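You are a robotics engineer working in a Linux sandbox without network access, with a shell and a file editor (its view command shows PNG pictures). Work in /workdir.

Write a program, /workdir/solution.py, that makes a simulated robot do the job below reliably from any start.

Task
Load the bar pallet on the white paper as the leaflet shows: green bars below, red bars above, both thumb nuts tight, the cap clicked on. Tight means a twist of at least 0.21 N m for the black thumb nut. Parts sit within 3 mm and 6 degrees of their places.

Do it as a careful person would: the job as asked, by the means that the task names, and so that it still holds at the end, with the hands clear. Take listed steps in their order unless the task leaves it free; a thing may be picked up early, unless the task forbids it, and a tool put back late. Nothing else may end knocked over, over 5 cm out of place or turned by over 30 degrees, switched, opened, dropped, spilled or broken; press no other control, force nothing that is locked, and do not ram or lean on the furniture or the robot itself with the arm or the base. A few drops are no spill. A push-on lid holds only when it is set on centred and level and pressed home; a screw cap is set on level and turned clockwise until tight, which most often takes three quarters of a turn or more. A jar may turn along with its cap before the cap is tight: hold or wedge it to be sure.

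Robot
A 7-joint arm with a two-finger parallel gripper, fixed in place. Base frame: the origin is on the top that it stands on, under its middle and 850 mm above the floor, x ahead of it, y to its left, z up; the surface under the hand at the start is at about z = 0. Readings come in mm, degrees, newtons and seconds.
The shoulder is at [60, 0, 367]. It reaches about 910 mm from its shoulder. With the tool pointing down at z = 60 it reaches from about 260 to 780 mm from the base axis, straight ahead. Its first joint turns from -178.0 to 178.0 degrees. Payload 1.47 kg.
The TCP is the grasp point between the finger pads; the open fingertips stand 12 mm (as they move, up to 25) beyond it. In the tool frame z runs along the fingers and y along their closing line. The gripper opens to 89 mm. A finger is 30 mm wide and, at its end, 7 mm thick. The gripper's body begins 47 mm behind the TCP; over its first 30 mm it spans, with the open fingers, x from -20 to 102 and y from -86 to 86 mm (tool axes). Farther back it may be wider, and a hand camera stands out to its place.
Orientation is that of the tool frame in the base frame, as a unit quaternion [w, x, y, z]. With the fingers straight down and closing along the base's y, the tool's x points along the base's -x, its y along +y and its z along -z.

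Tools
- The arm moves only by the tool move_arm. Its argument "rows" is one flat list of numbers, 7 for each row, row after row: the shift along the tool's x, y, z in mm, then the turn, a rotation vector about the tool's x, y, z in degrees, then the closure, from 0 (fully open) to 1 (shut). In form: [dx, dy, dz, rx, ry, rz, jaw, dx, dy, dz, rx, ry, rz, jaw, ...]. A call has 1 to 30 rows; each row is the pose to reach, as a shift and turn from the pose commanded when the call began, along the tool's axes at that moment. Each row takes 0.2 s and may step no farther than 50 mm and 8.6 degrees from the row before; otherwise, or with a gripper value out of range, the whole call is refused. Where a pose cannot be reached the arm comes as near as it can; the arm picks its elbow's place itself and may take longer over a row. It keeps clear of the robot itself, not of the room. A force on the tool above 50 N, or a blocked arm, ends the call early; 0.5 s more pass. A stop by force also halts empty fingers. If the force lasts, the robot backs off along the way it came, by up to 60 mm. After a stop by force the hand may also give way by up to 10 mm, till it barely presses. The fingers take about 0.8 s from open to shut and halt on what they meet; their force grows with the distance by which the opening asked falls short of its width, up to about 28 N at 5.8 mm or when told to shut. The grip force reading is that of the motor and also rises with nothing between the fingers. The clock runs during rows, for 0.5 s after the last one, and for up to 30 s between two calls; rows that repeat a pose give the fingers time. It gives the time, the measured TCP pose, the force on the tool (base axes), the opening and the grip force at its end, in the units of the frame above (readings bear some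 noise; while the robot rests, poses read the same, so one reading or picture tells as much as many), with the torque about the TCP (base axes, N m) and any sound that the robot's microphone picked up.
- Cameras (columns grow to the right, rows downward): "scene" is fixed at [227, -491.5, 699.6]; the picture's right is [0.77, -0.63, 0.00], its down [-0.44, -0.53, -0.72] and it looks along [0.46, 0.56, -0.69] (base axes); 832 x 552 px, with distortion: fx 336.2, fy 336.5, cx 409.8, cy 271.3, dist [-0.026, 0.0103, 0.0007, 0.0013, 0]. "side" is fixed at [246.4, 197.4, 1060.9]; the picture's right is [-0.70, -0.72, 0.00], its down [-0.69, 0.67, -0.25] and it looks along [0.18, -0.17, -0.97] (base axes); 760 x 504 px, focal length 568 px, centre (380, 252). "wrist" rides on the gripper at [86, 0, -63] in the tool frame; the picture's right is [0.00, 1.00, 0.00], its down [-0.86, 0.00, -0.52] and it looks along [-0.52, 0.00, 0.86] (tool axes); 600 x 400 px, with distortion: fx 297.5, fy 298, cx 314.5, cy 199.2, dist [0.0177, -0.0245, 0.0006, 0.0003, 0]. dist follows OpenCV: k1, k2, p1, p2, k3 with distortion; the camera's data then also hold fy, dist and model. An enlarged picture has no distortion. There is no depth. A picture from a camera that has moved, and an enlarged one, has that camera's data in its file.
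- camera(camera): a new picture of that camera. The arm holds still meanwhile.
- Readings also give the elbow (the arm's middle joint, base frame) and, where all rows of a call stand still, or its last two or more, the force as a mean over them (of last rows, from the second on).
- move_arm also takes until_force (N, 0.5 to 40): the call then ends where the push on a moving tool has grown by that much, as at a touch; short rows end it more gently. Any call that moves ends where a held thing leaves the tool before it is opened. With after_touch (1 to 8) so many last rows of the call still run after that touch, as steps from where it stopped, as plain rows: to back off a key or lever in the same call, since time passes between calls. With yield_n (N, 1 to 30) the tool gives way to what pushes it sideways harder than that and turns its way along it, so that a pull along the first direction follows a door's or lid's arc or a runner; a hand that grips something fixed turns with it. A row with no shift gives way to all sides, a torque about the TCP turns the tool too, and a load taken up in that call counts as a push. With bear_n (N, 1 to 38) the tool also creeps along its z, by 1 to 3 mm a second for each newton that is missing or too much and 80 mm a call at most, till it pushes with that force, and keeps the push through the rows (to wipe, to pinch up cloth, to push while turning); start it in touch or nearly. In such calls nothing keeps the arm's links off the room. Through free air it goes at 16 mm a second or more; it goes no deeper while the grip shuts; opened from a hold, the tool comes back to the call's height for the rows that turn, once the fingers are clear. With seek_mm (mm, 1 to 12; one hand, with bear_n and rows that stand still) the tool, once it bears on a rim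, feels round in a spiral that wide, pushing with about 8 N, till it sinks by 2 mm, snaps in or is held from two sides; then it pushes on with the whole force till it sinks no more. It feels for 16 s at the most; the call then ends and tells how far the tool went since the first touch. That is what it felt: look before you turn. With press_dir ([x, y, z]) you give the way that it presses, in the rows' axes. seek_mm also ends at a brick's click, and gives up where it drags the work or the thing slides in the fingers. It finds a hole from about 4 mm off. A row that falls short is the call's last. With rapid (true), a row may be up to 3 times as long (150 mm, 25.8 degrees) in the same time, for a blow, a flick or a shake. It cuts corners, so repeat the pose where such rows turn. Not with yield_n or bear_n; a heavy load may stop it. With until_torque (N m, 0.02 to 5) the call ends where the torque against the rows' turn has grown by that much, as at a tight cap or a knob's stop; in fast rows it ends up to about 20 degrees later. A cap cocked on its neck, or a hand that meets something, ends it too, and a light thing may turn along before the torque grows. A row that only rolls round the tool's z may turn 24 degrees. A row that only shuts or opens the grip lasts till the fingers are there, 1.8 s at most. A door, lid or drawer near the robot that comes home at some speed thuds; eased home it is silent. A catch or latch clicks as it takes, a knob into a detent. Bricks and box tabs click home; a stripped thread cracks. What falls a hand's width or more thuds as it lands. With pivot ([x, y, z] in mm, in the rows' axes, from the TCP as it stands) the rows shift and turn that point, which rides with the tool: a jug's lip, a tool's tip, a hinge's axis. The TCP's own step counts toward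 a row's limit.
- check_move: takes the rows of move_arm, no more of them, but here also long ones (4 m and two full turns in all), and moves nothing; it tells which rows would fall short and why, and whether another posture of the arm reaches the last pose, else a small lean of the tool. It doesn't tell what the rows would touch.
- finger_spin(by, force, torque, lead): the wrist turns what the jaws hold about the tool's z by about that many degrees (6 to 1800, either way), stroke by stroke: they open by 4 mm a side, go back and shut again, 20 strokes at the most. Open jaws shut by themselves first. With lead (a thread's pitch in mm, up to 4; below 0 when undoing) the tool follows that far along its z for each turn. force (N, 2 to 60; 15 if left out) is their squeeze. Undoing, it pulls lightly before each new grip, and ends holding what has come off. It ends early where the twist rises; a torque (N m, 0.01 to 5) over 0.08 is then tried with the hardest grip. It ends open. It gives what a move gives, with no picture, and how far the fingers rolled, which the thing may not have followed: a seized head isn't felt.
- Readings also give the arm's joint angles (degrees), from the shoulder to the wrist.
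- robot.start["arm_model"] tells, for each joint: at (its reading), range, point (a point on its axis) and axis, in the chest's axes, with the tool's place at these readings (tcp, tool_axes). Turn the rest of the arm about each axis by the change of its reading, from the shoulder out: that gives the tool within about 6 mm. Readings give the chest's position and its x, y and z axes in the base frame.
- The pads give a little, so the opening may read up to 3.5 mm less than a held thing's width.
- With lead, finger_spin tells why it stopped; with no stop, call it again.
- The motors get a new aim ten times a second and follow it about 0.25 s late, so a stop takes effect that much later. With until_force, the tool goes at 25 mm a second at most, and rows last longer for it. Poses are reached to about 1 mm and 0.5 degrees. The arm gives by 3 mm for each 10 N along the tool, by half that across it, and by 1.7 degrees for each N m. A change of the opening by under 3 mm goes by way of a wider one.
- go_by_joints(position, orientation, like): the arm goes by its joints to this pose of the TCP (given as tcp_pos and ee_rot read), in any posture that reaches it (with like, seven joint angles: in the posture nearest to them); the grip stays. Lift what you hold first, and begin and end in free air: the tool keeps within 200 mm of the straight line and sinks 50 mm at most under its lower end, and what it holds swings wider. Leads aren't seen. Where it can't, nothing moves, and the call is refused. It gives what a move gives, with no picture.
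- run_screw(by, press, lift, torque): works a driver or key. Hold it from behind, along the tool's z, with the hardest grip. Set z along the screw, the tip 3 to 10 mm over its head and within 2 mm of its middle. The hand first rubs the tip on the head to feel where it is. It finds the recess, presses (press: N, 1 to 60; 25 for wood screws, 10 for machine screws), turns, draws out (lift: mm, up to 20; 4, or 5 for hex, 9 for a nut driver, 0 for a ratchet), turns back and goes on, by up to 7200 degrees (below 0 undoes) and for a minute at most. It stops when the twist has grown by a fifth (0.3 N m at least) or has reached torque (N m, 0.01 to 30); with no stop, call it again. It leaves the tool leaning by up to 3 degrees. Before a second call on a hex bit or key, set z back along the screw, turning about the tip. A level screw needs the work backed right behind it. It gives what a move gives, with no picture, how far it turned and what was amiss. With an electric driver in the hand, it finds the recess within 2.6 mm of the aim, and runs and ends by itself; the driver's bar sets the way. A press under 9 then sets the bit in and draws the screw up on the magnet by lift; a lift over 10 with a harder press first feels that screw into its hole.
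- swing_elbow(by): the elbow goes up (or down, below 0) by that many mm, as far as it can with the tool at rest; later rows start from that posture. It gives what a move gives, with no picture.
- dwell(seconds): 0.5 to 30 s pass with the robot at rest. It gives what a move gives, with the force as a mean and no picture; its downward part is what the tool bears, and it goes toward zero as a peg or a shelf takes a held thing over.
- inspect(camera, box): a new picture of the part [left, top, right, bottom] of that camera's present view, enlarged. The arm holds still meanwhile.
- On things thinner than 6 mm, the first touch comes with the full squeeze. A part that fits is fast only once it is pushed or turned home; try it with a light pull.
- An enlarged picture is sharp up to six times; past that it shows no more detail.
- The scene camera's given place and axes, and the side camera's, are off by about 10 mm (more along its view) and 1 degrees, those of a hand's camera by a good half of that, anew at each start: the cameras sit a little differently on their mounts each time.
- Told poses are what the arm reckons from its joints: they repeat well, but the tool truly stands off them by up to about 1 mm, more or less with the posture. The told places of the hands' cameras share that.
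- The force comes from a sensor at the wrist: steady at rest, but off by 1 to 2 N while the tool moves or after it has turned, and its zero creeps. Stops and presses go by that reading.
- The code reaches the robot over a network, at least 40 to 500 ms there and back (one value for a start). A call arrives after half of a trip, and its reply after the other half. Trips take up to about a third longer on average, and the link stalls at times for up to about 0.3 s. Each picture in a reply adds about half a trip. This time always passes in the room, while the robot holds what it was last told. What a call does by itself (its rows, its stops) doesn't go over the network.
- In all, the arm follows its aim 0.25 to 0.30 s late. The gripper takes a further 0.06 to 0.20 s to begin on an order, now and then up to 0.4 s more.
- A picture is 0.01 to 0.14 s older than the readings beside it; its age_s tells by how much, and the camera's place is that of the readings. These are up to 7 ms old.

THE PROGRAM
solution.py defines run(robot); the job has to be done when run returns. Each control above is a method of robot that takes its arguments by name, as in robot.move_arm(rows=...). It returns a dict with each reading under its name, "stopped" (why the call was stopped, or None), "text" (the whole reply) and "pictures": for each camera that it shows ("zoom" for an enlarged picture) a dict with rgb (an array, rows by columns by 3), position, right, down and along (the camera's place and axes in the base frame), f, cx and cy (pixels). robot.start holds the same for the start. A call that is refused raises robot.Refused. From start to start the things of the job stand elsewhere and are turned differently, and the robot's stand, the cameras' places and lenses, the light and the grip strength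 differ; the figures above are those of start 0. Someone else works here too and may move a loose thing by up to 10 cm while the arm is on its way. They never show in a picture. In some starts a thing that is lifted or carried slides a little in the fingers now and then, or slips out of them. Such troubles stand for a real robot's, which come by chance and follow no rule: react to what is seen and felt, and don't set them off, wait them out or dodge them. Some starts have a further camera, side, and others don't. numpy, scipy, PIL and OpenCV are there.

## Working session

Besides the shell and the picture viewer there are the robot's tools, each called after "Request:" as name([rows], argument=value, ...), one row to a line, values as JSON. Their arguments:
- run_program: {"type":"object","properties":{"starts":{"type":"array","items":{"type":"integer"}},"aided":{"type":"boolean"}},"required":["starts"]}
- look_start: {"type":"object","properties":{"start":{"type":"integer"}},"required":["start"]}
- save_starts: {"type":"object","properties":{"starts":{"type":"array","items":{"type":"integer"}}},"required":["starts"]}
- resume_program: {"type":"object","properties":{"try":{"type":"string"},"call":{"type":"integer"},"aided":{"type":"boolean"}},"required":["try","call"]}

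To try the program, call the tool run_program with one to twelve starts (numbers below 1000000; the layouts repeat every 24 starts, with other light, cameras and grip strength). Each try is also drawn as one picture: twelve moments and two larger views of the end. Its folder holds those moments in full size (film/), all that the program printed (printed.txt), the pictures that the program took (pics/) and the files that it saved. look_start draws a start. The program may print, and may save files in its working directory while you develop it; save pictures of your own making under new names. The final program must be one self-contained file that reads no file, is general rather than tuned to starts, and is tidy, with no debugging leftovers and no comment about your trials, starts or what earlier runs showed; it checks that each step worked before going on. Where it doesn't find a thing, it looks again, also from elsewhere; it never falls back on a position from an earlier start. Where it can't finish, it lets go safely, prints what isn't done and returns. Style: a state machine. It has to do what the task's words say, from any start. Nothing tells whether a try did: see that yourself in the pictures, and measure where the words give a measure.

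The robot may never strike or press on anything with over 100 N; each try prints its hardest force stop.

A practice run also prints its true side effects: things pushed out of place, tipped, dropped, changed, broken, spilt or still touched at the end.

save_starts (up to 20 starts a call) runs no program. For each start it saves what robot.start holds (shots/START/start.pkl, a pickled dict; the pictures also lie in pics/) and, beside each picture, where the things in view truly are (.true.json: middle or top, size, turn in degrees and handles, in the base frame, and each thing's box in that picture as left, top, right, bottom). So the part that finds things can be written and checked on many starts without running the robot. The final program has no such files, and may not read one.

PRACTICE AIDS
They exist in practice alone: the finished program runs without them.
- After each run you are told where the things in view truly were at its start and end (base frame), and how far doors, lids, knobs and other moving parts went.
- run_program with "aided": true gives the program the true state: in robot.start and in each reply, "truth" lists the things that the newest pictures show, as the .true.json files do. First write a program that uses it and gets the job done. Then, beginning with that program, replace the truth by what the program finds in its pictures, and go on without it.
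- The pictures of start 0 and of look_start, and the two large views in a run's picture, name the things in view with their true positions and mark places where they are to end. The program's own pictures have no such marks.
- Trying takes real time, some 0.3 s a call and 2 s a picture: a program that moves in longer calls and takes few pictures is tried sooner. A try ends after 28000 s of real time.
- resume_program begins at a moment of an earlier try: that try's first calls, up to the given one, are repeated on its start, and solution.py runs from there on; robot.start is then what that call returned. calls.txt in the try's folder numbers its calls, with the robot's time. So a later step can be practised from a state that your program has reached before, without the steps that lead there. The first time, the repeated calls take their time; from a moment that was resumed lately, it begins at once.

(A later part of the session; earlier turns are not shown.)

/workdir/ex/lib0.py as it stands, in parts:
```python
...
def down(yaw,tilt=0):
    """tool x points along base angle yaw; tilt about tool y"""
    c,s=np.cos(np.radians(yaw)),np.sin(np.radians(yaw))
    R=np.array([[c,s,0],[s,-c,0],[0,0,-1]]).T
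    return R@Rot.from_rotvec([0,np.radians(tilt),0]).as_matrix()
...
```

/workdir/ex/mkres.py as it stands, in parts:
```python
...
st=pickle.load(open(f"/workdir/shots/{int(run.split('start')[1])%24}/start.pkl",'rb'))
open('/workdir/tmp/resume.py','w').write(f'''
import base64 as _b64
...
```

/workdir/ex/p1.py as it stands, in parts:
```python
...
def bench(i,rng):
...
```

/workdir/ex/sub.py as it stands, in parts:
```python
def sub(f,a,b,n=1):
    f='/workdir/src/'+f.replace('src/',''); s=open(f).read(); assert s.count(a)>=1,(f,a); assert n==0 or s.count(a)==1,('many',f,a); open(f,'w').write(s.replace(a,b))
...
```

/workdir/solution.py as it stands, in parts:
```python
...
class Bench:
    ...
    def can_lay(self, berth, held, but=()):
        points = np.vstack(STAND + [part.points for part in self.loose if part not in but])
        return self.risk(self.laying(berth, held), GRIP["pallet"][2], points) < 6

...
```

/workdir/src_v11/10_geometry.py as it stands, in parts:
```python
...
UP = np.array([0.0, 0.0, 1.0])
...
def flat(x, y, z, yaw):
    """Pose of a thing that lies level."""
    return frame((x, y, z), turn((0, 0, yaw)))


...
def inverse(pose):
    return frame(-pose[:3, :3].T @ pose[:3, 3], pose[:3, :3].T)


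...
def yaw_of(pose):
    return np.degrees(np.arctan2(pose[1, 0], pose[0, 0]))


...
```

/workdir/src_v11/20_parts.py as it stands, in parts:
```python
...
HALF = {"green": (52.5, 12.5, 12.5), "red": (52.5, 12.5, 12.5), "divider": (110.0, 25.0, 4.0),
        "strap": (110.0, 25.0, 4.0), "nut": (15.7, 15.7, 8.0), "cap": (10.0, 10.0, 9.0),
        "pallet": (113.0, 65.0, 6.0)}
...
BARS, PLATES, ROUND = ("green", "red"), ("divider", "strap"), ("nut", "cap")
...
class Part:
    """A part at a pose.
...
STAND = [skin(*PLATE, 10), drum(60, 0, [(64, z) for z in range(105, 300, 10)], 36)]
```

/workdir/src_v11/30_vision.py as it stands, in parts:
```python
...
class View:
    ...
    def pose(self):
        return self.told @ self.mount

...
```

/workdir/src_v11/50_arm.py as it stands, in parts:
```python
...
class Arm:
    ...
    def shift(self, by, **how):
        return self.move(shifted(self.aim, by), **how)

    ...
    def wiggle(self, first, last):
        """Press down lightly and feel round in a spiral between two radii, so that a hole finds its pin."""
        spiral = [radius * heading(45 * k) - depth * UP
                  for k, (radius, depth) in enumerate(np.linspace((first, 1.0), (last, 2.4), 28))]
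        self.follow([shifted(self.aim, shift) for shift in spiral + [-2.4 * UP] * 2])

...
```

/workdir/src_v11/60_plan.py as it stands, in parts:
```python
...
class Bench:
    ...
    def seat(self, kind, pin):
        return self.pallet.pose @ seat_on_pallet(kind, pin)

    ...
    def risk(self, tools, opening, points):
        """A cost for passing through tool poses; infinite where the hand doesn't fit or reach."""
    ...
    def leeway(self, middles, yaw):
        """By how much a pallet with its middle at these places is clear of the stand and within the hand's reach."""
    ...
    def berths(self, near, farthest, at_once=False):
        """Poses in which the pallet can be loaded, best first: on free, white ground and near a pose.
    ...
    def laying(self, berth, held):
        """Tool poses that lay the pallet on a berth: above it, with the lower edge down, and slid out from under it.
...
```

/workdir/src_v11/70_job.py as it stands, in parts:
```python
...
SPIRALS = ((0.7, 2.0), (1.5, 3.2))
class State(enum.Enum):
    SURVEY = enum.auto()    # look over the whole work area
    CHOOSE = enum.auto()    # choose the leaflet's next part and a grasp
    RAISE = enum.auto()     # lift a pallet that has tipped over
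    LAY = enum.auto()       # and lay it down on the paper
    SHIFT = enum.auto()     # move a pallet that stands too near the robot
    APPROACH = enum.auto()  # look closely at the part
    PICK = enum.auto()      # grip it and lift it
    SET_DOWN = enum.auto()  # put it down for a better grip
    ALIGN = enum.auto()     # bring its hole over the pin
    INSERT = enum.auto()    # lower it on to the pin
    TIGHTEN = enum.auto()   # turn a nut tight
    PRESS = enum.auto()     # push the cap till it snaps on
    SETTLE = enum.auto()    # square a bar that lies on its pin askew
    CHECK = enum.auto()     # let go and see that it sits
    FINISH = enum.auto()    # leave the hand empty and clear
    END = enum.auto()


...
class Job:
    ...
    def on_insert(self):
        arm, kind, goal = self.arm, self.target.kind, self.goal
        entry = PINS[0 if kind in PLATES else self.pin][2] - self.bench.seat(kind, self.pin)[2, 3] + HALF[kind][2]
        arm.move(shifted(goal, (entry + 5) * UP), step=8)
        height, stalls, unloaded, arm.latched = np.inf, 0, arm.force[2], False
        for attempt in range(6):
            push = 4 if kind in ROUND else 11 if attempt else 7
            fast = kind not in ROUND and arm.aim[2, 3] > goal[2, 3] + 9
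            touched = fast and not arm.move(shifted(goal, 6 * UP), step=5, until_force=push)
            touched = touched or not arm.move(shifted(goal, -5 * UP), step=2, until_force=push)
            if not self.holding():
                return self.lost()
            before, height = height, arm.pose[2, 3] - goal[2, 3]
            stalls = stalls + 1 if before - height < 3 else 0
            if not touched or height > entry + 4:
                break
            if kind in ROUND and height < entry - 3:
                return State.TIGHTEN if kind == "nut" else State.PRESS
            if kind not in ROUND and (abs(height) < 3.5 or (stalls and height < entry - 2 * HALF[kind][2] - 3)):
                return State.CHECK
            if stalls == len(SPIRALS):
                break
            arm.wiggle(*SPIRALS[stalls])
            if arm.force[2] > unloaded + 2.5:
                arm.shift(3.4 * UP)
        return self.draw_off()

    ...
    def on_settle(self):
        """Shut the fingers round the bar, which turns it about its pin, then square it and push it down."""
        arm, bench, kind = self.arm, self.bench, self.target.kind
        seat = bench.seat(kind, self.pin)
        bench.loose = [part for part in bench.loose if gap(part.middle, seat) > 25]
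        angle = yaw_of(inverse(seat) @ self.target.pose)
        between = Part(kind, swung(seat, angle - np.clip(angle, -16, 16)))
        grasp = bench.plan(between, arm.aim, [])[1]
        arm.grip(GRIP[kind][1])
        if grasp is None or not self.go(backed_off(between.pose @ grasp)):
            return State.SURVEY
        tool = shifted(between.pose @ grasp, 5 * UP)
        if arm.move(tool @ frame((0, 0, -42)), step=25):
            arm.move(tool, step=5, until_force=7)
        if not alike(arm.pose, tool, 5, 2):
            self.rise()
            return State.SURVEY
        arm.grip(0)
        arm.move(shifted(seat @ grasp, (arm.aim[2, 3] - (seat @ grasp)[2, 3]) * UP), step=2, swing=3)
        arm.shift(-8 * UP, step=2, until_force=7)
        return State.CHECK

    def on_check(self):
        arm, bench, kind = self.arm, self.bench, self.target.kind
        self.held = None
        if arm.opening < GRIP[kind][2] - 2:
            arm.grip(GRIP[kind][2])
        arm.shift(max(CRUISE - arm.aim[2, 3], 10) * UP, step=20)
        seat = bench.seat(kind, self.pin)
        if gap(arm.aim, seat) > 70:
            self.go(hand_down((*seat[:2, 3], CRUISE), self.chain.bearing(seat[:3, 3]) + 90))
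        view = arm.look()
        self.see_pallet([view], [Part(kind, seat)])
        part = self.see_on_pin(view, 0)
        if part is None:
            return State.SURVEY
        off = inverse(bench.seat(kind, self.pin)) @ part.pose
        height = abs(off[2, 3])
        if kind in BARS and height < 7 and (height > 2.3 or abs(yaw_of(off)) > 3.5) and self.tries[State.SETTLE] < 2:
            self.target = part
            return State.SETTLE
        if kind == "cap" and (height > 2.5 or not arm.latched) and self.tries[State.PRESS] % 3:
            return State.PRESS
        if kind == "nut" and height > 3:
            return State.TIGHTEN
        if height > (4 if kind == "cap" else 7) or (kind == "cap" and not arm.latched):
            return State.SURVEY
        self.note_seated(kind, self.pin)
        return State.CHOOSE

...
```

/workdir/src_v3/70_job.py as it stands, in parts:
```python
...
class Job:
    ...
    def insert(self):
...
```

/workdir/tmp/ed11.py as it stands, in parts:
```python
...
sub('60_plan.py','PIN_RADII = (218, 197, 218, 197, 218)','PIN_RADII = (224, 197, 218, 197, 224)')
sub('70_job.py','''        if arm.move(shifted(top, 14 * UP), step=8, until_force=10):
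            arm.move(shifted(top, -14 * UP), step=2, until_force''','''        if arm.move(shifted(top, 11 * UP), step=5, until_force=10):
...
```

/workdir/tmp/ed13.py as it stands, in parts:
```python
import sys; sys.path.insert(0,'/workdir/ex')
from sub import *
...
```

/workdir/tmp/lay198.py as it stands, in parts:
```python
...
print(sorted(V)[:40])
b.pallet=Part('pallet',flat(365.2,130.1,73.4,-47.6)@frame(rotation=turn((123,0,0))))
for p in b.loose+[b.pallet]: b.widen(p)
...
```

```bash
cd /workdir; sed -i 's/flat(365.2,130.1,73.4,-47.6)@frame(rotation=turn((123,0,0))))/flat(365.2,130.1,73.4,132.4)@frame(rotation=turn((-123,0,0))))/' tmp/lay198.py; cat >> tmp/lay198.py <<'E'
print('tool yaw',yaw_of(V[84].tool),yaw_of(b.pallet.pose@inverse(held)))
PIN_RADII=(224,197,218,197,224)
for far in (100,160):
  for p in b.berths(b.berth,far,True)[:10]:
    pts=np.vstack(STAND+[q.points for q in b.loose])
    print(far,p[:2,3].round(),round(yaw_of(p)),round(float(b.leeway(p[:3,3],yaw_of(p))),1),round(b.risk(b.laying(p,held),62,pts),1))
E
python3 tmp/lay198.py | tail -29
cat > tmp/ed14.py <<'E'
import sys; sys.path.insert(0,'/workdir/ex')
from sub import *
sub('70_job.py','''            if kind not in ROUND and (abs(height) < 3.5 or (stalls and height < entry - 2 * HALF[kind][2] - 3)):
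                return State.CHECK
''','''            home = -3.5 < height < (2.2 if kind in PLATES else 3.5)
            if kind not in ROUND and (home or (stalls and height < entry - 2 * HALF[kind][2] - 3)):
                return State.CHECK
''')
sub('70_job.py','''        if kind in BARS and height < 7 and (height > 2.3 or abs(yaw_of(off)) > 3.5) and self.tries[State.SETTLE] < 2:
''','''        askew = height > (2.8 if kind in PLATES else 2.3) or abs(yaw_of(off)) > 3.5
        if kind not in ROUND and askew and height < 7 and self.tries[State.SETTLE] < 2:
''')
sub('70_job.py','''        arm.shift(-8 * UP, step=2, until_force=7)
        return State.CHECK
''','''        arm.shift(-8 * UP, step=2, until_force=7)
        if kind in PLATES:
            arm.wiggle(*SPIRALS[0])
            arm.shift(-8 * UP, step=2, until_force=11)
        return State.CHECK
''')
sub('70_job.py','''Shut the fingers round the bar, which turns it about its pin, then square it and push it down.''','''Shut the fingers round the part, which turns a bar about its pin, then square it and push it down.''')
sub('70_job.py','''# square a bar that lies on its pin askew''','''# square a bar or a plate that hangs on its pins askew''')
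E
python3 tmp/ed14.py; python3 ex/mkres.py 036_start117 386 CHECK 13; python3 - <<'E'
p='/workdir/tmp/resume.py'; s=open(p).read()
s=s.replace("    state=State.CHECK\n","    b.pallet=Part('pallet',flat(262.2,154.7,-0.9,130.3)); b.loose=[p for p in b.loose if p.kind!='strap']; self.pin=2; self.target=Part('strap',b.seat('strap',2))\n    state=State.CHECK\n").replace(">=13",">=12")
open(p,'w').write(s)
E
./build.sh tmp/resume.py
```

```text
224 100 15 [([209.0, 242.0], 144)] 0.4
224 120 20 [([193.0, 254.0], 150), ([197.0, 250.0], 144), ([213.0, 246.0], 108)] 0.6
224 140 23 [([181.0, 266.0], 156), ([189.0, 266.0], 150), ([197.0, 250.0], 144), ([189.0, 274.0], 162)] 0.7
224 160 26 [([181.0, 266.0], 156), ([189.0, 266.0], 150), ([197.0, 250.0], 144), ([173.0, 278.0], 162)] 0.8
218 100 24 [([209.0, 242.0], 144), ([233.0, 182.0], 114), ([221.0, 190.0], 120), ([229.0, 206.0], 108)] 0.5
218 120 29 [([193.0, 254.0], 150), ([197.0, 250.0], 144), ([233.0, 182.0], 114), ([221.0, 190.0], 120)] 0.7
218 140 32 [([181.0, 266.0], 156), ([189.0, 266.0], 150), ([197.0, 250.0], 144), ([233.0, 182.0], 114)] 0.7
218 160 35 [([181.0, 266.0], 156), ([189.0, 266.0], 150), ([197.0, 250.0], 144), ([173.0, 278.0], 162)] 0.9
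tool yaw 132.45902047130798 132.4
100 [229. 154.] -66 8.0 inf
100 [197. 222.] -72 6.7 inf
100 [225. 162.] -72 -1.3 inf
100 [197. 226.] -78 0.9 inf
100 [201. 210.] -66 5.3 inf
100 [241. 146.] -60 7.6 inf
100 [209. 242.] 144 10.9 1.1
100 [241. 170.] -78 7.9 inf
100 [233. 162.] -60 8.0 inf
100 [201. 230.] -84 -1.5 inf
160 [229. 154.] -66 8.0 inf
160 [153. 270.] -24 9.8 inf
160 [153. 270.] -18 14.3 inf
160 [157. 274.] -30 20.1 inf
160 [153. 270.] -12 9.5 inf
160 [157. 274.] -36 22.8 inf
160 [181. 266.] 156 8.4 0.3
160 [197. 222.] -72 6.7 inf
160 [189. 266.] 150 8.5 1.2
160 [193. 230.] -78 -0.5 inf
2294 solution.py
```

Request:
resume_program(try="036_start117", call=407, aided=true)

```text
start 117: the program ran to its end; ended at 682 s after 17 calls; force stops 0; side effects: none; picture: runs/037_start117/film.png
truly, at the start (base frame, mm): green anodised bar middle [321.0, -18.0, 17.0], turned -44.0 degrees; green anodised bar middle [356.0, -54.0, 17.0], turned -46.0 degrees; green anodised bar middle [392.0, -89.0, 17.0], turned -45.0 degrees; green anodised bar middle [427.0, -124.0, 17.0], turned -47.0 degrees; green anodised bar middle [343.0, -237.0, 13.0], turned 65.0 degrees; red anodised bar middle [416.0, 74.0, 16.0], turned -45.0 degrees; red anodised bar middle [609.0, 116.0, 13.0], turned 63.0 degrees; red anodised bar middle [485.0, 4.0, 17.0], turned -45.0 degrees; red anodised bar middle [520.0, -31.0, 17.0], turned -43.0 degrees; red anodised bar middle [586.0, -176.0, 13.0], turned 125.0 degrees; yellow divider middle [298.0, 448.0, 22.0], turned -45.0 degrees; white strap middle [475.0, 272.0, 20.0], turned -45.0 degrees; black thumb nut middle [225.0, 309.0, 8.0], turned 157.0 degrees; black thumb nut middle [354.0, 254.0, 13.0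], turned 177.0 degrees; blue cap middle [354.0, 573.0, 9.0], turned 129.0 degrees; bar pallet middle [318.0, 89.0, 53.0], turned -36.0 degrees
truly, at the end (base frame, mm): green anodised bar middle [289.0, 124.0, 25.0], turned 130.0 degrees; green anodised bar middle [316.0, 92.0, 25.0], turned -49.0 degrees; green anodised bar middle [262.0, 155.0, 25.0], turned -49.0 degrees; green anodised bar middle [236.0, 186.0, 25.0], turned 132.0 degrees; green anodised bar middle [209.0, 217.0, 25.0], turned -49.0 degrees; red anodised bar middle [237.0, 187.0, 58.0], turned 129.0 degrees; red anodised bar middle [263.0, 156.0, 58.0], turned -50.0 degrees; red anodised bar middle [290.0, 124.0, 58.0], turned 132.0 degrees; red anodised bar middle [210.0, 218.0, 58.0], turned -49.0 degrees; red anodised bar middle [316.0, 93.0, 58.0], turned -50.0 degrees; yellow divider middle [263.0, 156.0, 43.0], turned -49.0 degrees; white strap middle [263.0, 156.0, 74.0], turned -50.0 degrees; black thumb nut middle [175.0, 352.0, 8.0], turned -100.0 degrees; black thumb nut middle [354.0, 254.0, 13.0], turned 177.0 degrees; blue cap middle [354.0, 573.0, 9.0], turned 129.0 degrees; bar pallet middle [263.0, 155.0, 46.0], turned -50.0 degrees
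```

```bash
cd /workdir; cp tmp/final_v11.py solution.py; cut -c1-170 runs/037_start117/log.txt
```

```text
CHECK strap
   #1 656s move_a [262.7 155.2 164.6] F [-0.1  0.2 -0.2] o 57.6    
   #3 camera {'camera': 'wrist'}
  pallet True [262.7 154.7  -0.9] y130.4 t0.0 0.66
  on pin 3.8 ((0.9), [-0.6, -0.8])
SETTLE strap
   #4 661s move_a [262.7 155.2 164.6] F [0.4 0.4 0.1] o 63.6    
   #5 662s go_by_ [263.2 154.8 164.6] F [0.1 0.6 0.1] o 63.6  [ 36 -24   2 171   1  33  86]  
   #6 662s move_a [263.8 154.8 138.8] F [0.1 0.1 0.1] o 63.6    
   #7 665s move_a [263.6 154.6  97.7] F [ 0.1 -0.1  0.3] o 63.6 {'until_force': 7}   
   #8 667s move_a [263.5 154.4  97.4] F [-0.2 -0.2  0.4] o 49.9    
   #9 667s move_a [263.5 154.4  97.4] F [-0.1  0.   0.1] o 49.9    
   #10 669s move_a [263.8 154.6  94. ] F [ 0.3  0.  -0.1] o 49.9 {'until_force': 7}  STOP stopped in row 4: touchw's line, as far along as the tool got 
   #11 676s move_a [263.3 155.3  93.8] F [-2.5  0.9  6.5] o 49.9 {'wig': 1}   
   #12 677s move_a [263.2 155.2  94. ] F [ 0.3  0.2 -0.1] o 49.9 {'until_force': 11}  STOP stopped in row 3: touchw's line, as far along as the tool got 
CHECK strap
   #13 678s move_a [263.3 154.9  93.5] F [-0.1  0.   0.4] o 57.6    
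   #14 679s move_a [263.7 154.5 167.1] F [0.3 0.3 0.3] o 57.6    
   #16 camera {'camera': 'wrist'}
  pallet True [262.6 154.5  -0.9] y130.3 t0.0 0.76
  on pin 0.4 ((0.89), [0.1, -0.7])
FINISH strap
   #17 682s move_a [263.3 155.  222.5] F [0.3 0.1 0.4] o 57.6    
```

```bash
cd /workdir; md5sum solution.py tmp/final_v11.py; grep -n "berths" src/*.py; cat ex/sub.py; cat build.sh; diff -r src src_v11
```

```text
51b0f945bcfa7c6fb5e47805a47ed2e1  solution.py
51b0f945bcfa7c6fb5e47805a47ed2e1  tmp/final_v11.py
src/60_plan.py:197:    def berths(self, near, farthest, at_once=False):
src/60_plan.py:276:            self.home = next((berth for berth in self.berths(pose, 160) for spin in (0, 180)
src/60_plan.py:287:        return next((berth for berth in self.berths(pose, 120)[:20] if self.pin_grip(berth) is not None), None)
src/70_job.py:390:        berth = next((pose for pose in bench.berths(bench.berth, 100, True) if bench.can_lay(pose, self.held)), None)
def sub(f,a,b,n=1):
    f='/workdir/src/'+f.replace('src/',''); s=open(f).read(); assert s.count(a)>=1,(f,a); assert n==0 or s.count(a)==1,('many',f,a); open(f,'w').write(s.replace(a,b))
def between(f,a,b,new):
    """replace from the start of a up to the start of b"""
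    f='/workdir/src/'+f.replace('src/',''); s=open(f).read(); i=s.index(a); j=s.index(b,i+1) if b else len(s); open(f,'w').write(s[:i]+new+s[j:])
#!/bin/bash
cd /workdir; for f in src/*.py; do cat $f; echo; done | cat -s > /dev/null
if [ "$1" = final ]; then cat src/*.py > solution.py; else cat src/*.py ex/debug.py $@ > solution.py; fi
python3 -c "import ast;ast.parse(open('/workdir/solution.py').read())" && wc -l solution.py
diff -r src/70_job.py src_v11/70_job.py
24c24
<     SETTLE = enum.auto()    # square a bar or a plate that hangs on its pins askew
---
>     SETTLE = enum.auto()    # square a bar that lies on its pin askew
573,574c573
<             home = -3.5 < height < (2.2 if kind in PLATES else 3.5)
<             if kind not in ROUND and (home or (stalls and height < entry - 2 * HALF[kind][2] - 3)):
---
>             if kind not in ROUND and (abs(height) < 3.5 or (stalls and height < entry - 2 * HALF[kind][2] - 3)):
649c648
<         """Shut the fingers round the part, which turns a bar about its pin, then square it and push it down."""
---
>         """Shut the fingers round the bar, which turns it about its pin, then square it and push it down."""
668,670d666
<         if kind in PLATES:
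<             arm.wiggle(*SPIRALS[0])
<             arm.shift(-8 * UP, step=2, until_force=11)
689,690c685
<         askew = height > (2.8 if kind in PLATES else 2.3) or abs(yaw_of(off)) > 3.5
<         if kind not in ROUND and askew and height < 7 and self.tries[State.SETTLE] < 2:
---
>         if kind in BARS and height < 7 and (height > 2.3 or abs(yaw_of(off)) > 3.5) and self.tries[State.SETTLE] < 2:
```

```bash
cd /workdir; sed -n 1,60p src/70_job.py; echo ......; sed -n 300,460p src/70_job.py; sed -n 190,295p src/60_plan.py
```

```text
# ---------------------------------------------------------------- the job

SURVEY_HEIGHT = 380.0
SURE = 0.55  # the share of a part's outline that has to lie on edges
SNUG_TORQUE = 0.2
NUT_TORQUES = (0.37, 0.36, 0.34, 0.32)
THREAD_PITCH = 1.5
SPIRALS = ((0.7, 2.0), (1.5, 3.2))


class State(enum.Enum):
    SURVEY = enum.auto()    # look over the whole work area
    CHOOSE = enum.auto()    # choose the leaflet's next part and a grasp
    RAISE = enum.auto()     # lift a pallet that has tipped over
    LAY = enum.auto()       # and lay it down on the paper
    SHIFT = enum.auto()     # move a pallet that stands too near the robot
    APPROACH = enum.auto()  # look closely at the part
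    PICK = enum.auto()      # grip it and lift it
    SET_DOWN = enum.auto()  # put it down for a better grip
    ALIGN = enum.auto()     # bring its hole over the pin
    INSERT = enum.auto()    # lower it on to the pin
    TIGHTEN = enum.auto()   # turn a nut tight
    PRESS = enum.auto()     # push the cap till it snaps on
    SETTLE = enum.auto()    # square a bar or a plate that hangs on its pins askew
    CHECK = enum.auto()     # let go and see that it sits
    FINISH = enum.auto()    # leave the hand empty and clear
    END = enum.auto()


def distinct(parts):
    """The best sighting of each part."""
    kept = []
    for part in sorted(parts, key=lambda p: -p.share):
        if not any(other.kind == part.kind and overlap(part.kind, other.pose, part.pose) for other in kept):
            kept.append(part)
    return kept


class Job:
    """The state machine: each state has its method, which returns the next state."""

    def __init__(self, robot):
        self.arm = Arm(robot)
        self.chain = self.arm.chain
        self.bench = Bench(self.chain)
        self.target = self.grasp = self.held = self.pin = self.goal = None
        self.way = None  # by which the pallet was raised
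        self.barred = []  # tool poses that didn't work
        self.tries = collections.Counter()  # visits to each state since the last part was seated

    def run(self):
        state = State.SURVEY
        while state is not State.END:
            self.tries[state] += 1
            if self.tries[state] > (6 if state is State.SURVEY else 24):
                state = State.FINISH
            try:
                state = getattr(self, "on_" + state.name.lower())()
            except self.arm.robot.Refused as refusal:
                print("The robot refused a call:", refusal)
......
        self.find_pallet(views, seen)
        if bench.pallet is None:
            return State.SURVEY
        askew = self.find_dropped(views)
        self.take_stock(views, seen)
        if len(bench.stations) < 2:
            bench.stations.append(self.chain.within(bench.pallet.middle, 330, 520))
            return State.SURVEY
        return State.SETTLE if askew else State.CHOOSE

    def choose_among(self, parts):
        """Make the part with the best grasp the target; returns whether any can be gripped."""
        best = np.inf
        for part in sorted(parts, key=lambda p: abs(self.chain.radius(p.middle) - 420)):
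            cost, grasp = self.bench.plan(part, self.arm.aim, self.barred, best - 0.5)
            if grasp is not None:
                best, self.grasp, self.target = cost, grasp, part
        return best < np.inf

    def on_choose(self):
        bench = self.bench
        kind, pins = bench.next_step()
        if kind is None:
            return State.FINISH
        bench.berth = bench.find_berth()
        if bench.berth is not None and self.choose_among(bench.lying_at(bench.berth, 14)):
            return State.APPROACH
        if bench.tipped():
            return State.SURVEY if bench.berth is None else State.RAISE
        if bench.berth is not None and self.tries[State.SHIFT] < 3:
            return State.SHIFT
        bench.berth = None
        parts = [part for part in bench.loose if part.kind == kind]
        for part, pin in itertools.product(parts, pins) if kind == "nut" or self.arm.latched else ():
            if gap(part.middle, bench.seat(kind, pin)) < 7 and part.middle[2] > bench.seat(kind, pin)[2, 3] - 8:
                self.target, self.pin = part, pin
                bench.loose.remove(part)
                return State.TIGHTEN if kind == "nut" else State.CHECK
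        in_the_way = [part for part in parts if overlap("pallet", bench.pallet.pose, part.pose)]
        if self.choose_among(in_the_way) or self.choose_among([part for part in parts if part not in in_the_way]):
            return State.APPROACH
        self.barred = []
        return State.SURVEY

    def on_raise(self):
        arm, bench = self.arm, self.bench
        self.target, self.way = bench.pallet, bench.raising()
        if self.way is None or not self.go(self.way[0] @ frame((0, 0, -90))):
            return State.SURVEY
        pallet = fit("pallet", bench.pallet.pose, [arm.look()] + bench.pallet.views, (3, 3, 2, 2, 2, 2), 3)
        if fit("pallet", pallet.pose, pallet.views[:1], (2, 2, 2, 1, 1, 1), 4).share < 0.4:
            return State.SURVEY
        bench.pallet = pallet
        self.way = bench.raising() or self.way
        arm.grip(GRIP["pallet"][1])
        if arm.move(self.way[0] @ frame((0, 0, -60)), step=12) and arm.move(self.way[0], step=5, until_force=6):
            arm.grip(0)
            self.held = bench.edge_grip(180 * ((pallet.pose @ bench.edge_side())[:3, 0] @ arm.aim[:3, 0] < 0))
            arc = [shifted(pose, 0.6 * k * UP) for k, pose in enumerate(self.way[1:-1])]
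            if arm.follow(arc) and arm.move(self.way[-1], step=10, swing=2) and self.holding():
                return State.LAY
        return self.put_back()

    def put_back(self):
        """Stand the pallet where it was raised and let it lean back on to its pins."""
        arm = self.arm
        if self.holding():
            arm.move(shifted(self.way[-2], 25 * UP), step=8, swing=3)
            arm.move(shifted(self.way[-2], -5 * UP), step=3, until_force=6)
            arm.grip(GRIP["pallet"][1])
            arm.follow(self.way[-2::-1])
        return self.lost()

    def look_past_pallet(self):
        """See the ground that the pallet hid, leaning the pallet aside because it is still in the way."""
        arm, bench, raised = self.arm, self.bench, self.way[-1]
        for radius, ahead, lean in ((290, 50, 25), (330, 50, 40), (400, 10, 0)):
            place = self.chain.within(carry(raised, (ahead, 0, -20)), radius, radius)
            arm.move(frame(place, raised[:3, :3] @ turn(lean * np.cross(UP, self.held[:3, 2]))), step=12, swing=4)
            view, pose = arm.look(), arm.pose @ self.held
            cover = [carry(pose, block((-115, -72, -2), (115, 72, 18)))]
            cover += [carry(pose, drum(x, y, [(9, 0), (9, z + 4)])) for x, y, z in PINS]
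            for part in distinct(self.sightings(view, bench.loose, cover)):
                if part.kind != "pallet" and part.share > 0.8 and bench.beyond(part.middle) < 0:
                    bench.loose = distinct(bench.loose + [part])
            bench.grounds.append(Ground(view, cover + [part.points for part in bench.loose]))

    def on_lay(self):
        arm, bench = self.arm, self.bench
        self.look_past_pallet()
        berth = next((pose for pose in bench.berths(bench.berth, 100, True) if bench.can_lay(pose, self.held)), None)
        if berth is None or not self.holding():
            return self.put_back()
        above, tool, out = bench.laying(berth, self.held)
        upright = hand_down(self.chain.within(tool[:3, 3] * (1, 1, 0) + 230 * UP, 330, 600), yaw_of(tool))
        if (arm.move(upright, step=12, swing=4) and arm.move(above, step=5, swing=2, until_force=12)
                and arm.move(shifted(tool, 16 * UP), step=5, until_force=6)):
            arm.move(shifted(tool, -10 * UP), step=2, until_force=4)
        early = arm.pose[2, 3] - tool[2, 3] > 25
        if early and self.holding():
            arm.move(above, step=8)
            arm.move(upright, step=8, swing=3)
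        if early or not self.holding():
            return self.put_back()
        self.held = None
        arm.grip(GRIP["pallet"][2])
        arm.move(out, step=2, until_force=15)
        arm.shift((CRUISE - arm.aim[2, 3]) * UP, step=20)
        bench.pallet = Part("pallet", berth)
        self.tries[State.SURVEY] = 0
        return State.SURVEY

    def on_shift(self):
        arm, bench = self.arm, self.bench
        grip = bench.pin_grip(bench.berth)
        first = bench.pallet.pose
        if not (self.go(bench.over_pin(first @ grip)) and self.see_pallet([arm.look()], [])):
            return State.SURVEY
        if not alike(first, bench.pallet.pose, 8, 4):
            return State.CHOOSE
        arm.grip(36)
        tool, goal = bench.pallet.pose @ grip, bench.berth @ grip
        if arm.move(shifted(tool, 45 * UP), step=15) and arm.move(tool, step=5, until_force=6):
            arm.grip(0)
        if 5 < arm.opening < 14:
            arm.shift(9 * UP, step=3, until_force=18)
            arm.move(shifted(goal, (arm.aim[2, 3] - goal[2, 3]) * UP), step=4, swing=1.5, until_force=15)
            arm.move(shifted(goal, -5 * UP), step=2, until_force=6)
            pose = arm.pose @ inverse(grip)
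            bench.pallet = Part("pallet", flat(*pose[:2, 3], min(first[2, 3], 0), yaw_of(pose)))
        arm.grip(36)
        self.rise()
        self.tries[State.SURVEY] = 0
        return State.SURVEY

    def on_approach(self):
        arm = self.arm
        tool = self.target.pose @ self.grasp
        if arm.opening < GRIP[self.target.kind][1] - 8:
            arm.grip(GRIP[self.target.kind][1])
        if not self.go(backed_off(tool)):
            self.barred.append(tool)
            return State.CHOOSE
        hover = arm.aim
        part = self.look_closely(arm.look())
        grasp = self.bench.plan(part, hover, self.barred)[1] if part else None
        if grasp is None:
            return State.CHOOSE
        self.target, self.grasp = part, grasp
        if not alike(backed_off(part.pose @ grasp), arm.aim, 30, 16) and not self.go(backed_off(part.pose @ grasp)):
            self.barred.append(part.pose @ grasp)
            return State.CHOOSE
        return State.PICK

    def on_pick(self):
        arm, part = self.arm, self.target
        tool = part.pose @ self.grasp
        arm.set_opening(GRIP[part.kind][1])
        if not alike(backed_off(tool), arm.aim, 8, 3):
            arm.move(backed_off(tool))
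        if arm.move(tool @ frame((0, 0, -42)), step=25) and arm.can_move(tool):
        if self.propped():
            under = carry(self.pallet.pose, skin((-113, -65, 0), (113, 65, 0), 8))
            cv2.fillConvexPoly(cost, hull(under[under[:, 2] > np.percentile(under[:, 2], 85)]), 1 / 8)
        if self.tray is not None:
            cost += ramp(np.abs(carry(inverse(self.tray), grid)).max(2) - TRAY_HALF, 10, -2) ** 2
        return cost, taken

    def berths(self, near, farthest, at_once=False):
        """Poses in which the pallet can be loaded, best first: on free, white ground and near a pose.

        Unless it is to go there at once, loose parts may lie there and it must have room to spare.
        """
        grid = ground_grid(near[:2, 3], farthest + 160)
        doubt, clearing, spare = (1 / 600, 99, -2) if at_once else (1 / 3000, 0.8, 8)
        layers, inner, core = self.ground_costs(grid, doubt), np.s_[40:-40, 40:-40], np.s_[farthest // 4:-farthest // 4]
        away, options = np.linalg.norm((grid - near[:3, 3])[inner][..., :2], axis=2), []
        for change in range(-180, 180, 6):
            yaw = yaw_of(near) + change
            footprint = (np.abs(carry(inverse(flat(*near[:2, 3], 0, yaw)), grid[core, core])) < (120, 73, 1)).all(2)
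            cost, taken = (cv2.filter2D(layer, -1, footprint.astype(float))[inner] for layer in layers)
            cost += clearing * (taken > 0.5) + (away + 2 * abs(change)) / (120 if self.tipped() else 40)
            cost[away > farthest] = 99
            short = 8 - self.leeway(grid[inner][cost < 18], yaw)
            cost[cost < 18] += np.where(short > 8 - spare, 99, np.maximum(short, 0) / 5)
            best = (cost < 18) & (cost <= cv2.erode(cost, np.ones((7, 7))))
            options += [(value, flat(*middle, yaw)) for value, middle in zip(cost[best], grid[inner][best])]
        return [pose for _, pose in sorted(options, key=lambda option: option[0])]

    def lying_at(self, pose, margin):
        """The loose parts within a margin of the room that the pallet takes at a pose."""
        half = np.add(HALF["pallet"][:2], margin)
        return [part for part in self.loose if (np.abs(carry(inverse(pose), part.points)[:, :2]) < half).all(1).any()]

    def raising(self):
        """Tool poses that take the tipped pallet by its upper edge, stand it on the lower one and lift it."""
        pose = self.pallet.pose @ self.edge_side()
        over, points = tilt_of(pose) - 90, self.obstacles()
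        best = (np.inf, None)
        for lean, spin in itertools.product(np.linspace(over, 0, 9), (0, 180)):
            way = [hinged(pose, -over * share, PALLET_TOP) @ at_edge((over - lean) * (1 - share), spin)
                   for share in np.linspace(0, 1, 11)]
            way.append(hand_down(self.chain.within(way[-1][:3, 3] * (1, 1, 0) + 230 * UP, 280, 600), yaw_of(way[-1])))
            cost = (over - lean) / 12 + self.risk([way[0] @ frame((0, 0, -70)), way[0]], GRIP["pallet"][1], points)
            cost += self.risk([way[5], way[-2], way[-1]], GRIP["pallet"][0], self.obstacles(self.pallet))
            if cost < best[0]:
                best = (cost, way)
        return best[1]

    def edge_side(self):
        """The turn of the pallet's frame that brings the tipped pallet's upper edge to its -y side."""
        return flat(0, 0, 0, 180 * (self.pallet.pose[2, 1] > 0.3))

    def edge_grip(self, spin):
        """The tipped pallet's pose in a hand that holds its upper edge."""
        return inverse(self.edge_side() @ at_edge(0, spin))

    def laying(self, berth, held):
        """Tool poses that lay the pallet on a berth: above it, with the lower edge down, and slid out from under it.

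        The lower finger stays shallow as it slides out, or it would push the pallet and the paper away.
        """
        base = berth @ self.edge_side()
        tool, outward = hinged(base, LANDING) @ self.edge_side() @ inverse(held), -base[:3, 1]
        return shifted(tool, 35 * outward + 42 * UP), tool, shifted(tool, 52 * outward - 9 * UP)

    def can_lay(self, berth, held, but=()):
        points = np.vstack(STAND + [part.points for part in self.loose if part not in but])
        return self.risk(self.laying(berth, held), GRIP["pallet"][2], points) < 6

    def over_pin(self, tool):
        return frame(self.chain.within(tool[:3, 3] + 90 * UP, 235, 680), tool[:3, :3])

    def pin_grip(self, berth):
        """In the pallet's frame, a tool pose at the middle pin that has room both here and on a berth, or None."""
        x, y, _ = PINS[2]
        tips = max([55.0] + [part.corners[:, 2].max() - self.pallet.middle[2] + 3 for part in self.stack()])
        points = np.vstack(STAND + [part.points for part in self.loose])
        grips = [hand_down((x, y, tips + tip_reach(10)), yaw) for yaw in (0, 180)]
        costs = [self.risk([self.over_pin(self.pallet.pose @ grip), self.pallet.pose @ grip, berth @ grip], 36, points)
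                 for grip in grips]
        return grips[np.argmin(costs)] if min(costs) < np.inf else None

    def find_berth(self):
        """Where the pallet has to be put before it is loaded; None if it can stay."""
        pose = self.pallet.pose
        if self.tipped():
            self.home = next((berth for berth in self.berths(pose, 160) for spin in (0, 180)
                              if self.can_lay(berth, self.edge_grip(spin), self.lying_at(berth, 14))), None)
            return self.home
        leeway = self.leeway(self.pallet.middle, yaw_of(pose))
        if self.seated:
            if leeway > -4 or self.next_step()[0] in ROUND:
                return None
        elif self.home is not None and gap(self.home, pose) > 50:
            pose = self.home
        elif leeway > 2 and not self.propped():
            return None
        return next((berth for berth in self.berths(pose, 120)[:20] if self.pin_grip(berth) is not None), None)

    def resting_places(self, kind, held, grounds):
        """Tool poses that put a held part down on free ground in easy reach, best first."""
        points, rest = self.obstacles(), put_down(kind, held)
        if self.berth is not None:
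            points = np.vstack([points, carry(self.berth, skin((-135, -100, 0), (135, 100, 0), 10))])
        length, width, _ = HALF[kind]
        spine = np.outer(np.linspace(-1, 1, 9), (length - width, 0, 0))
```

```bash
cd /workdir; python3 - <<'E'
import sys; sys.path.insert(0,'ex')
from sub import sub
sub('70_job.py','''        berth = next((pose for pose in bench.berths(bench.berth, 100, True) if bench.can_lay(pose, self.held)), None)
''','''        berths = (pose for reach in (100, 140) for pose in bench.berths(bench.berth, reach, True))
        berth = next((pose for pose in berths if bench.can_lay(pose, self.held)), None)
''')
E
./build.sh final; awk 'length>120' solution.py | wc -l; cp solution.py tmp/final_v12.py; rm -rf src_v12; cp -r src src_v12; md5sum solution.py; diff tmp/final_v11.py solution.py; python3 -m pyflakes solution.py; python3 -c "import solution"
```

```text
2214 solution.py
0
32dcf55d6a851a99468d38efa665b277  solution.py
1514c1514
<     SETTLE = enum.auto()    # square a bar that lies on its pin askew
---
>     SETTLE = enum.auto()    # square a bar or a plate that hangs on its pins askew
1880c1880,1881
<         berth = next((pose for pose in bench.berths(bench.berth, 100, True) if bench.can_lay(pose, self.held)), None)
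---
>         berths = (pose for reach in (100, 140) for pose in bench.berths(bench.berth, reach, True))
>         berth = next((pose for pose in berths if bench.can_lay(pose, self.held)), None)
2063c2064,2065
<             if kind not in ROUND and (abs(height) < 3.5 or (stalls and height < entry - 2 * HALF[kind][2] - 3)):
---
>             home = -3.5 < height < (2.2 if kind in PLATES else 3.5)
>             if kind not in ROUND and (home or (stalls and height < entry - 2 * HALF[kind][2] - 3)):
2138c2140
<         """Shut the fingers round the bar, which turns it about its pin, then square it and push it down."""
---
>         """Shut the fingers round the part, which turns a bar about its pin, then square it and push it down."""
2156a2159,2161
>         if kind in PLATES:
>             arm.wiggle(*SPIRALS[0])
>             arm.shift(-8 * UP, step=2, until_force=11)
2175c2180,2181
<         if kind in BARS and height < 7 and (height > 2.3 or abs(yaw_of(off)) > 3.5) and self.tries[State.SETTLE] < 2:
---
>         askew = height > (2.8 if kind in PLATES else 2.3) or abs(yaw_of(off)) > 3.5
>         if kind not in ROUND and askew and height < 7 and self.tries[State.SETTLE] < 2:
python3.13: No module named pyflakes
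```

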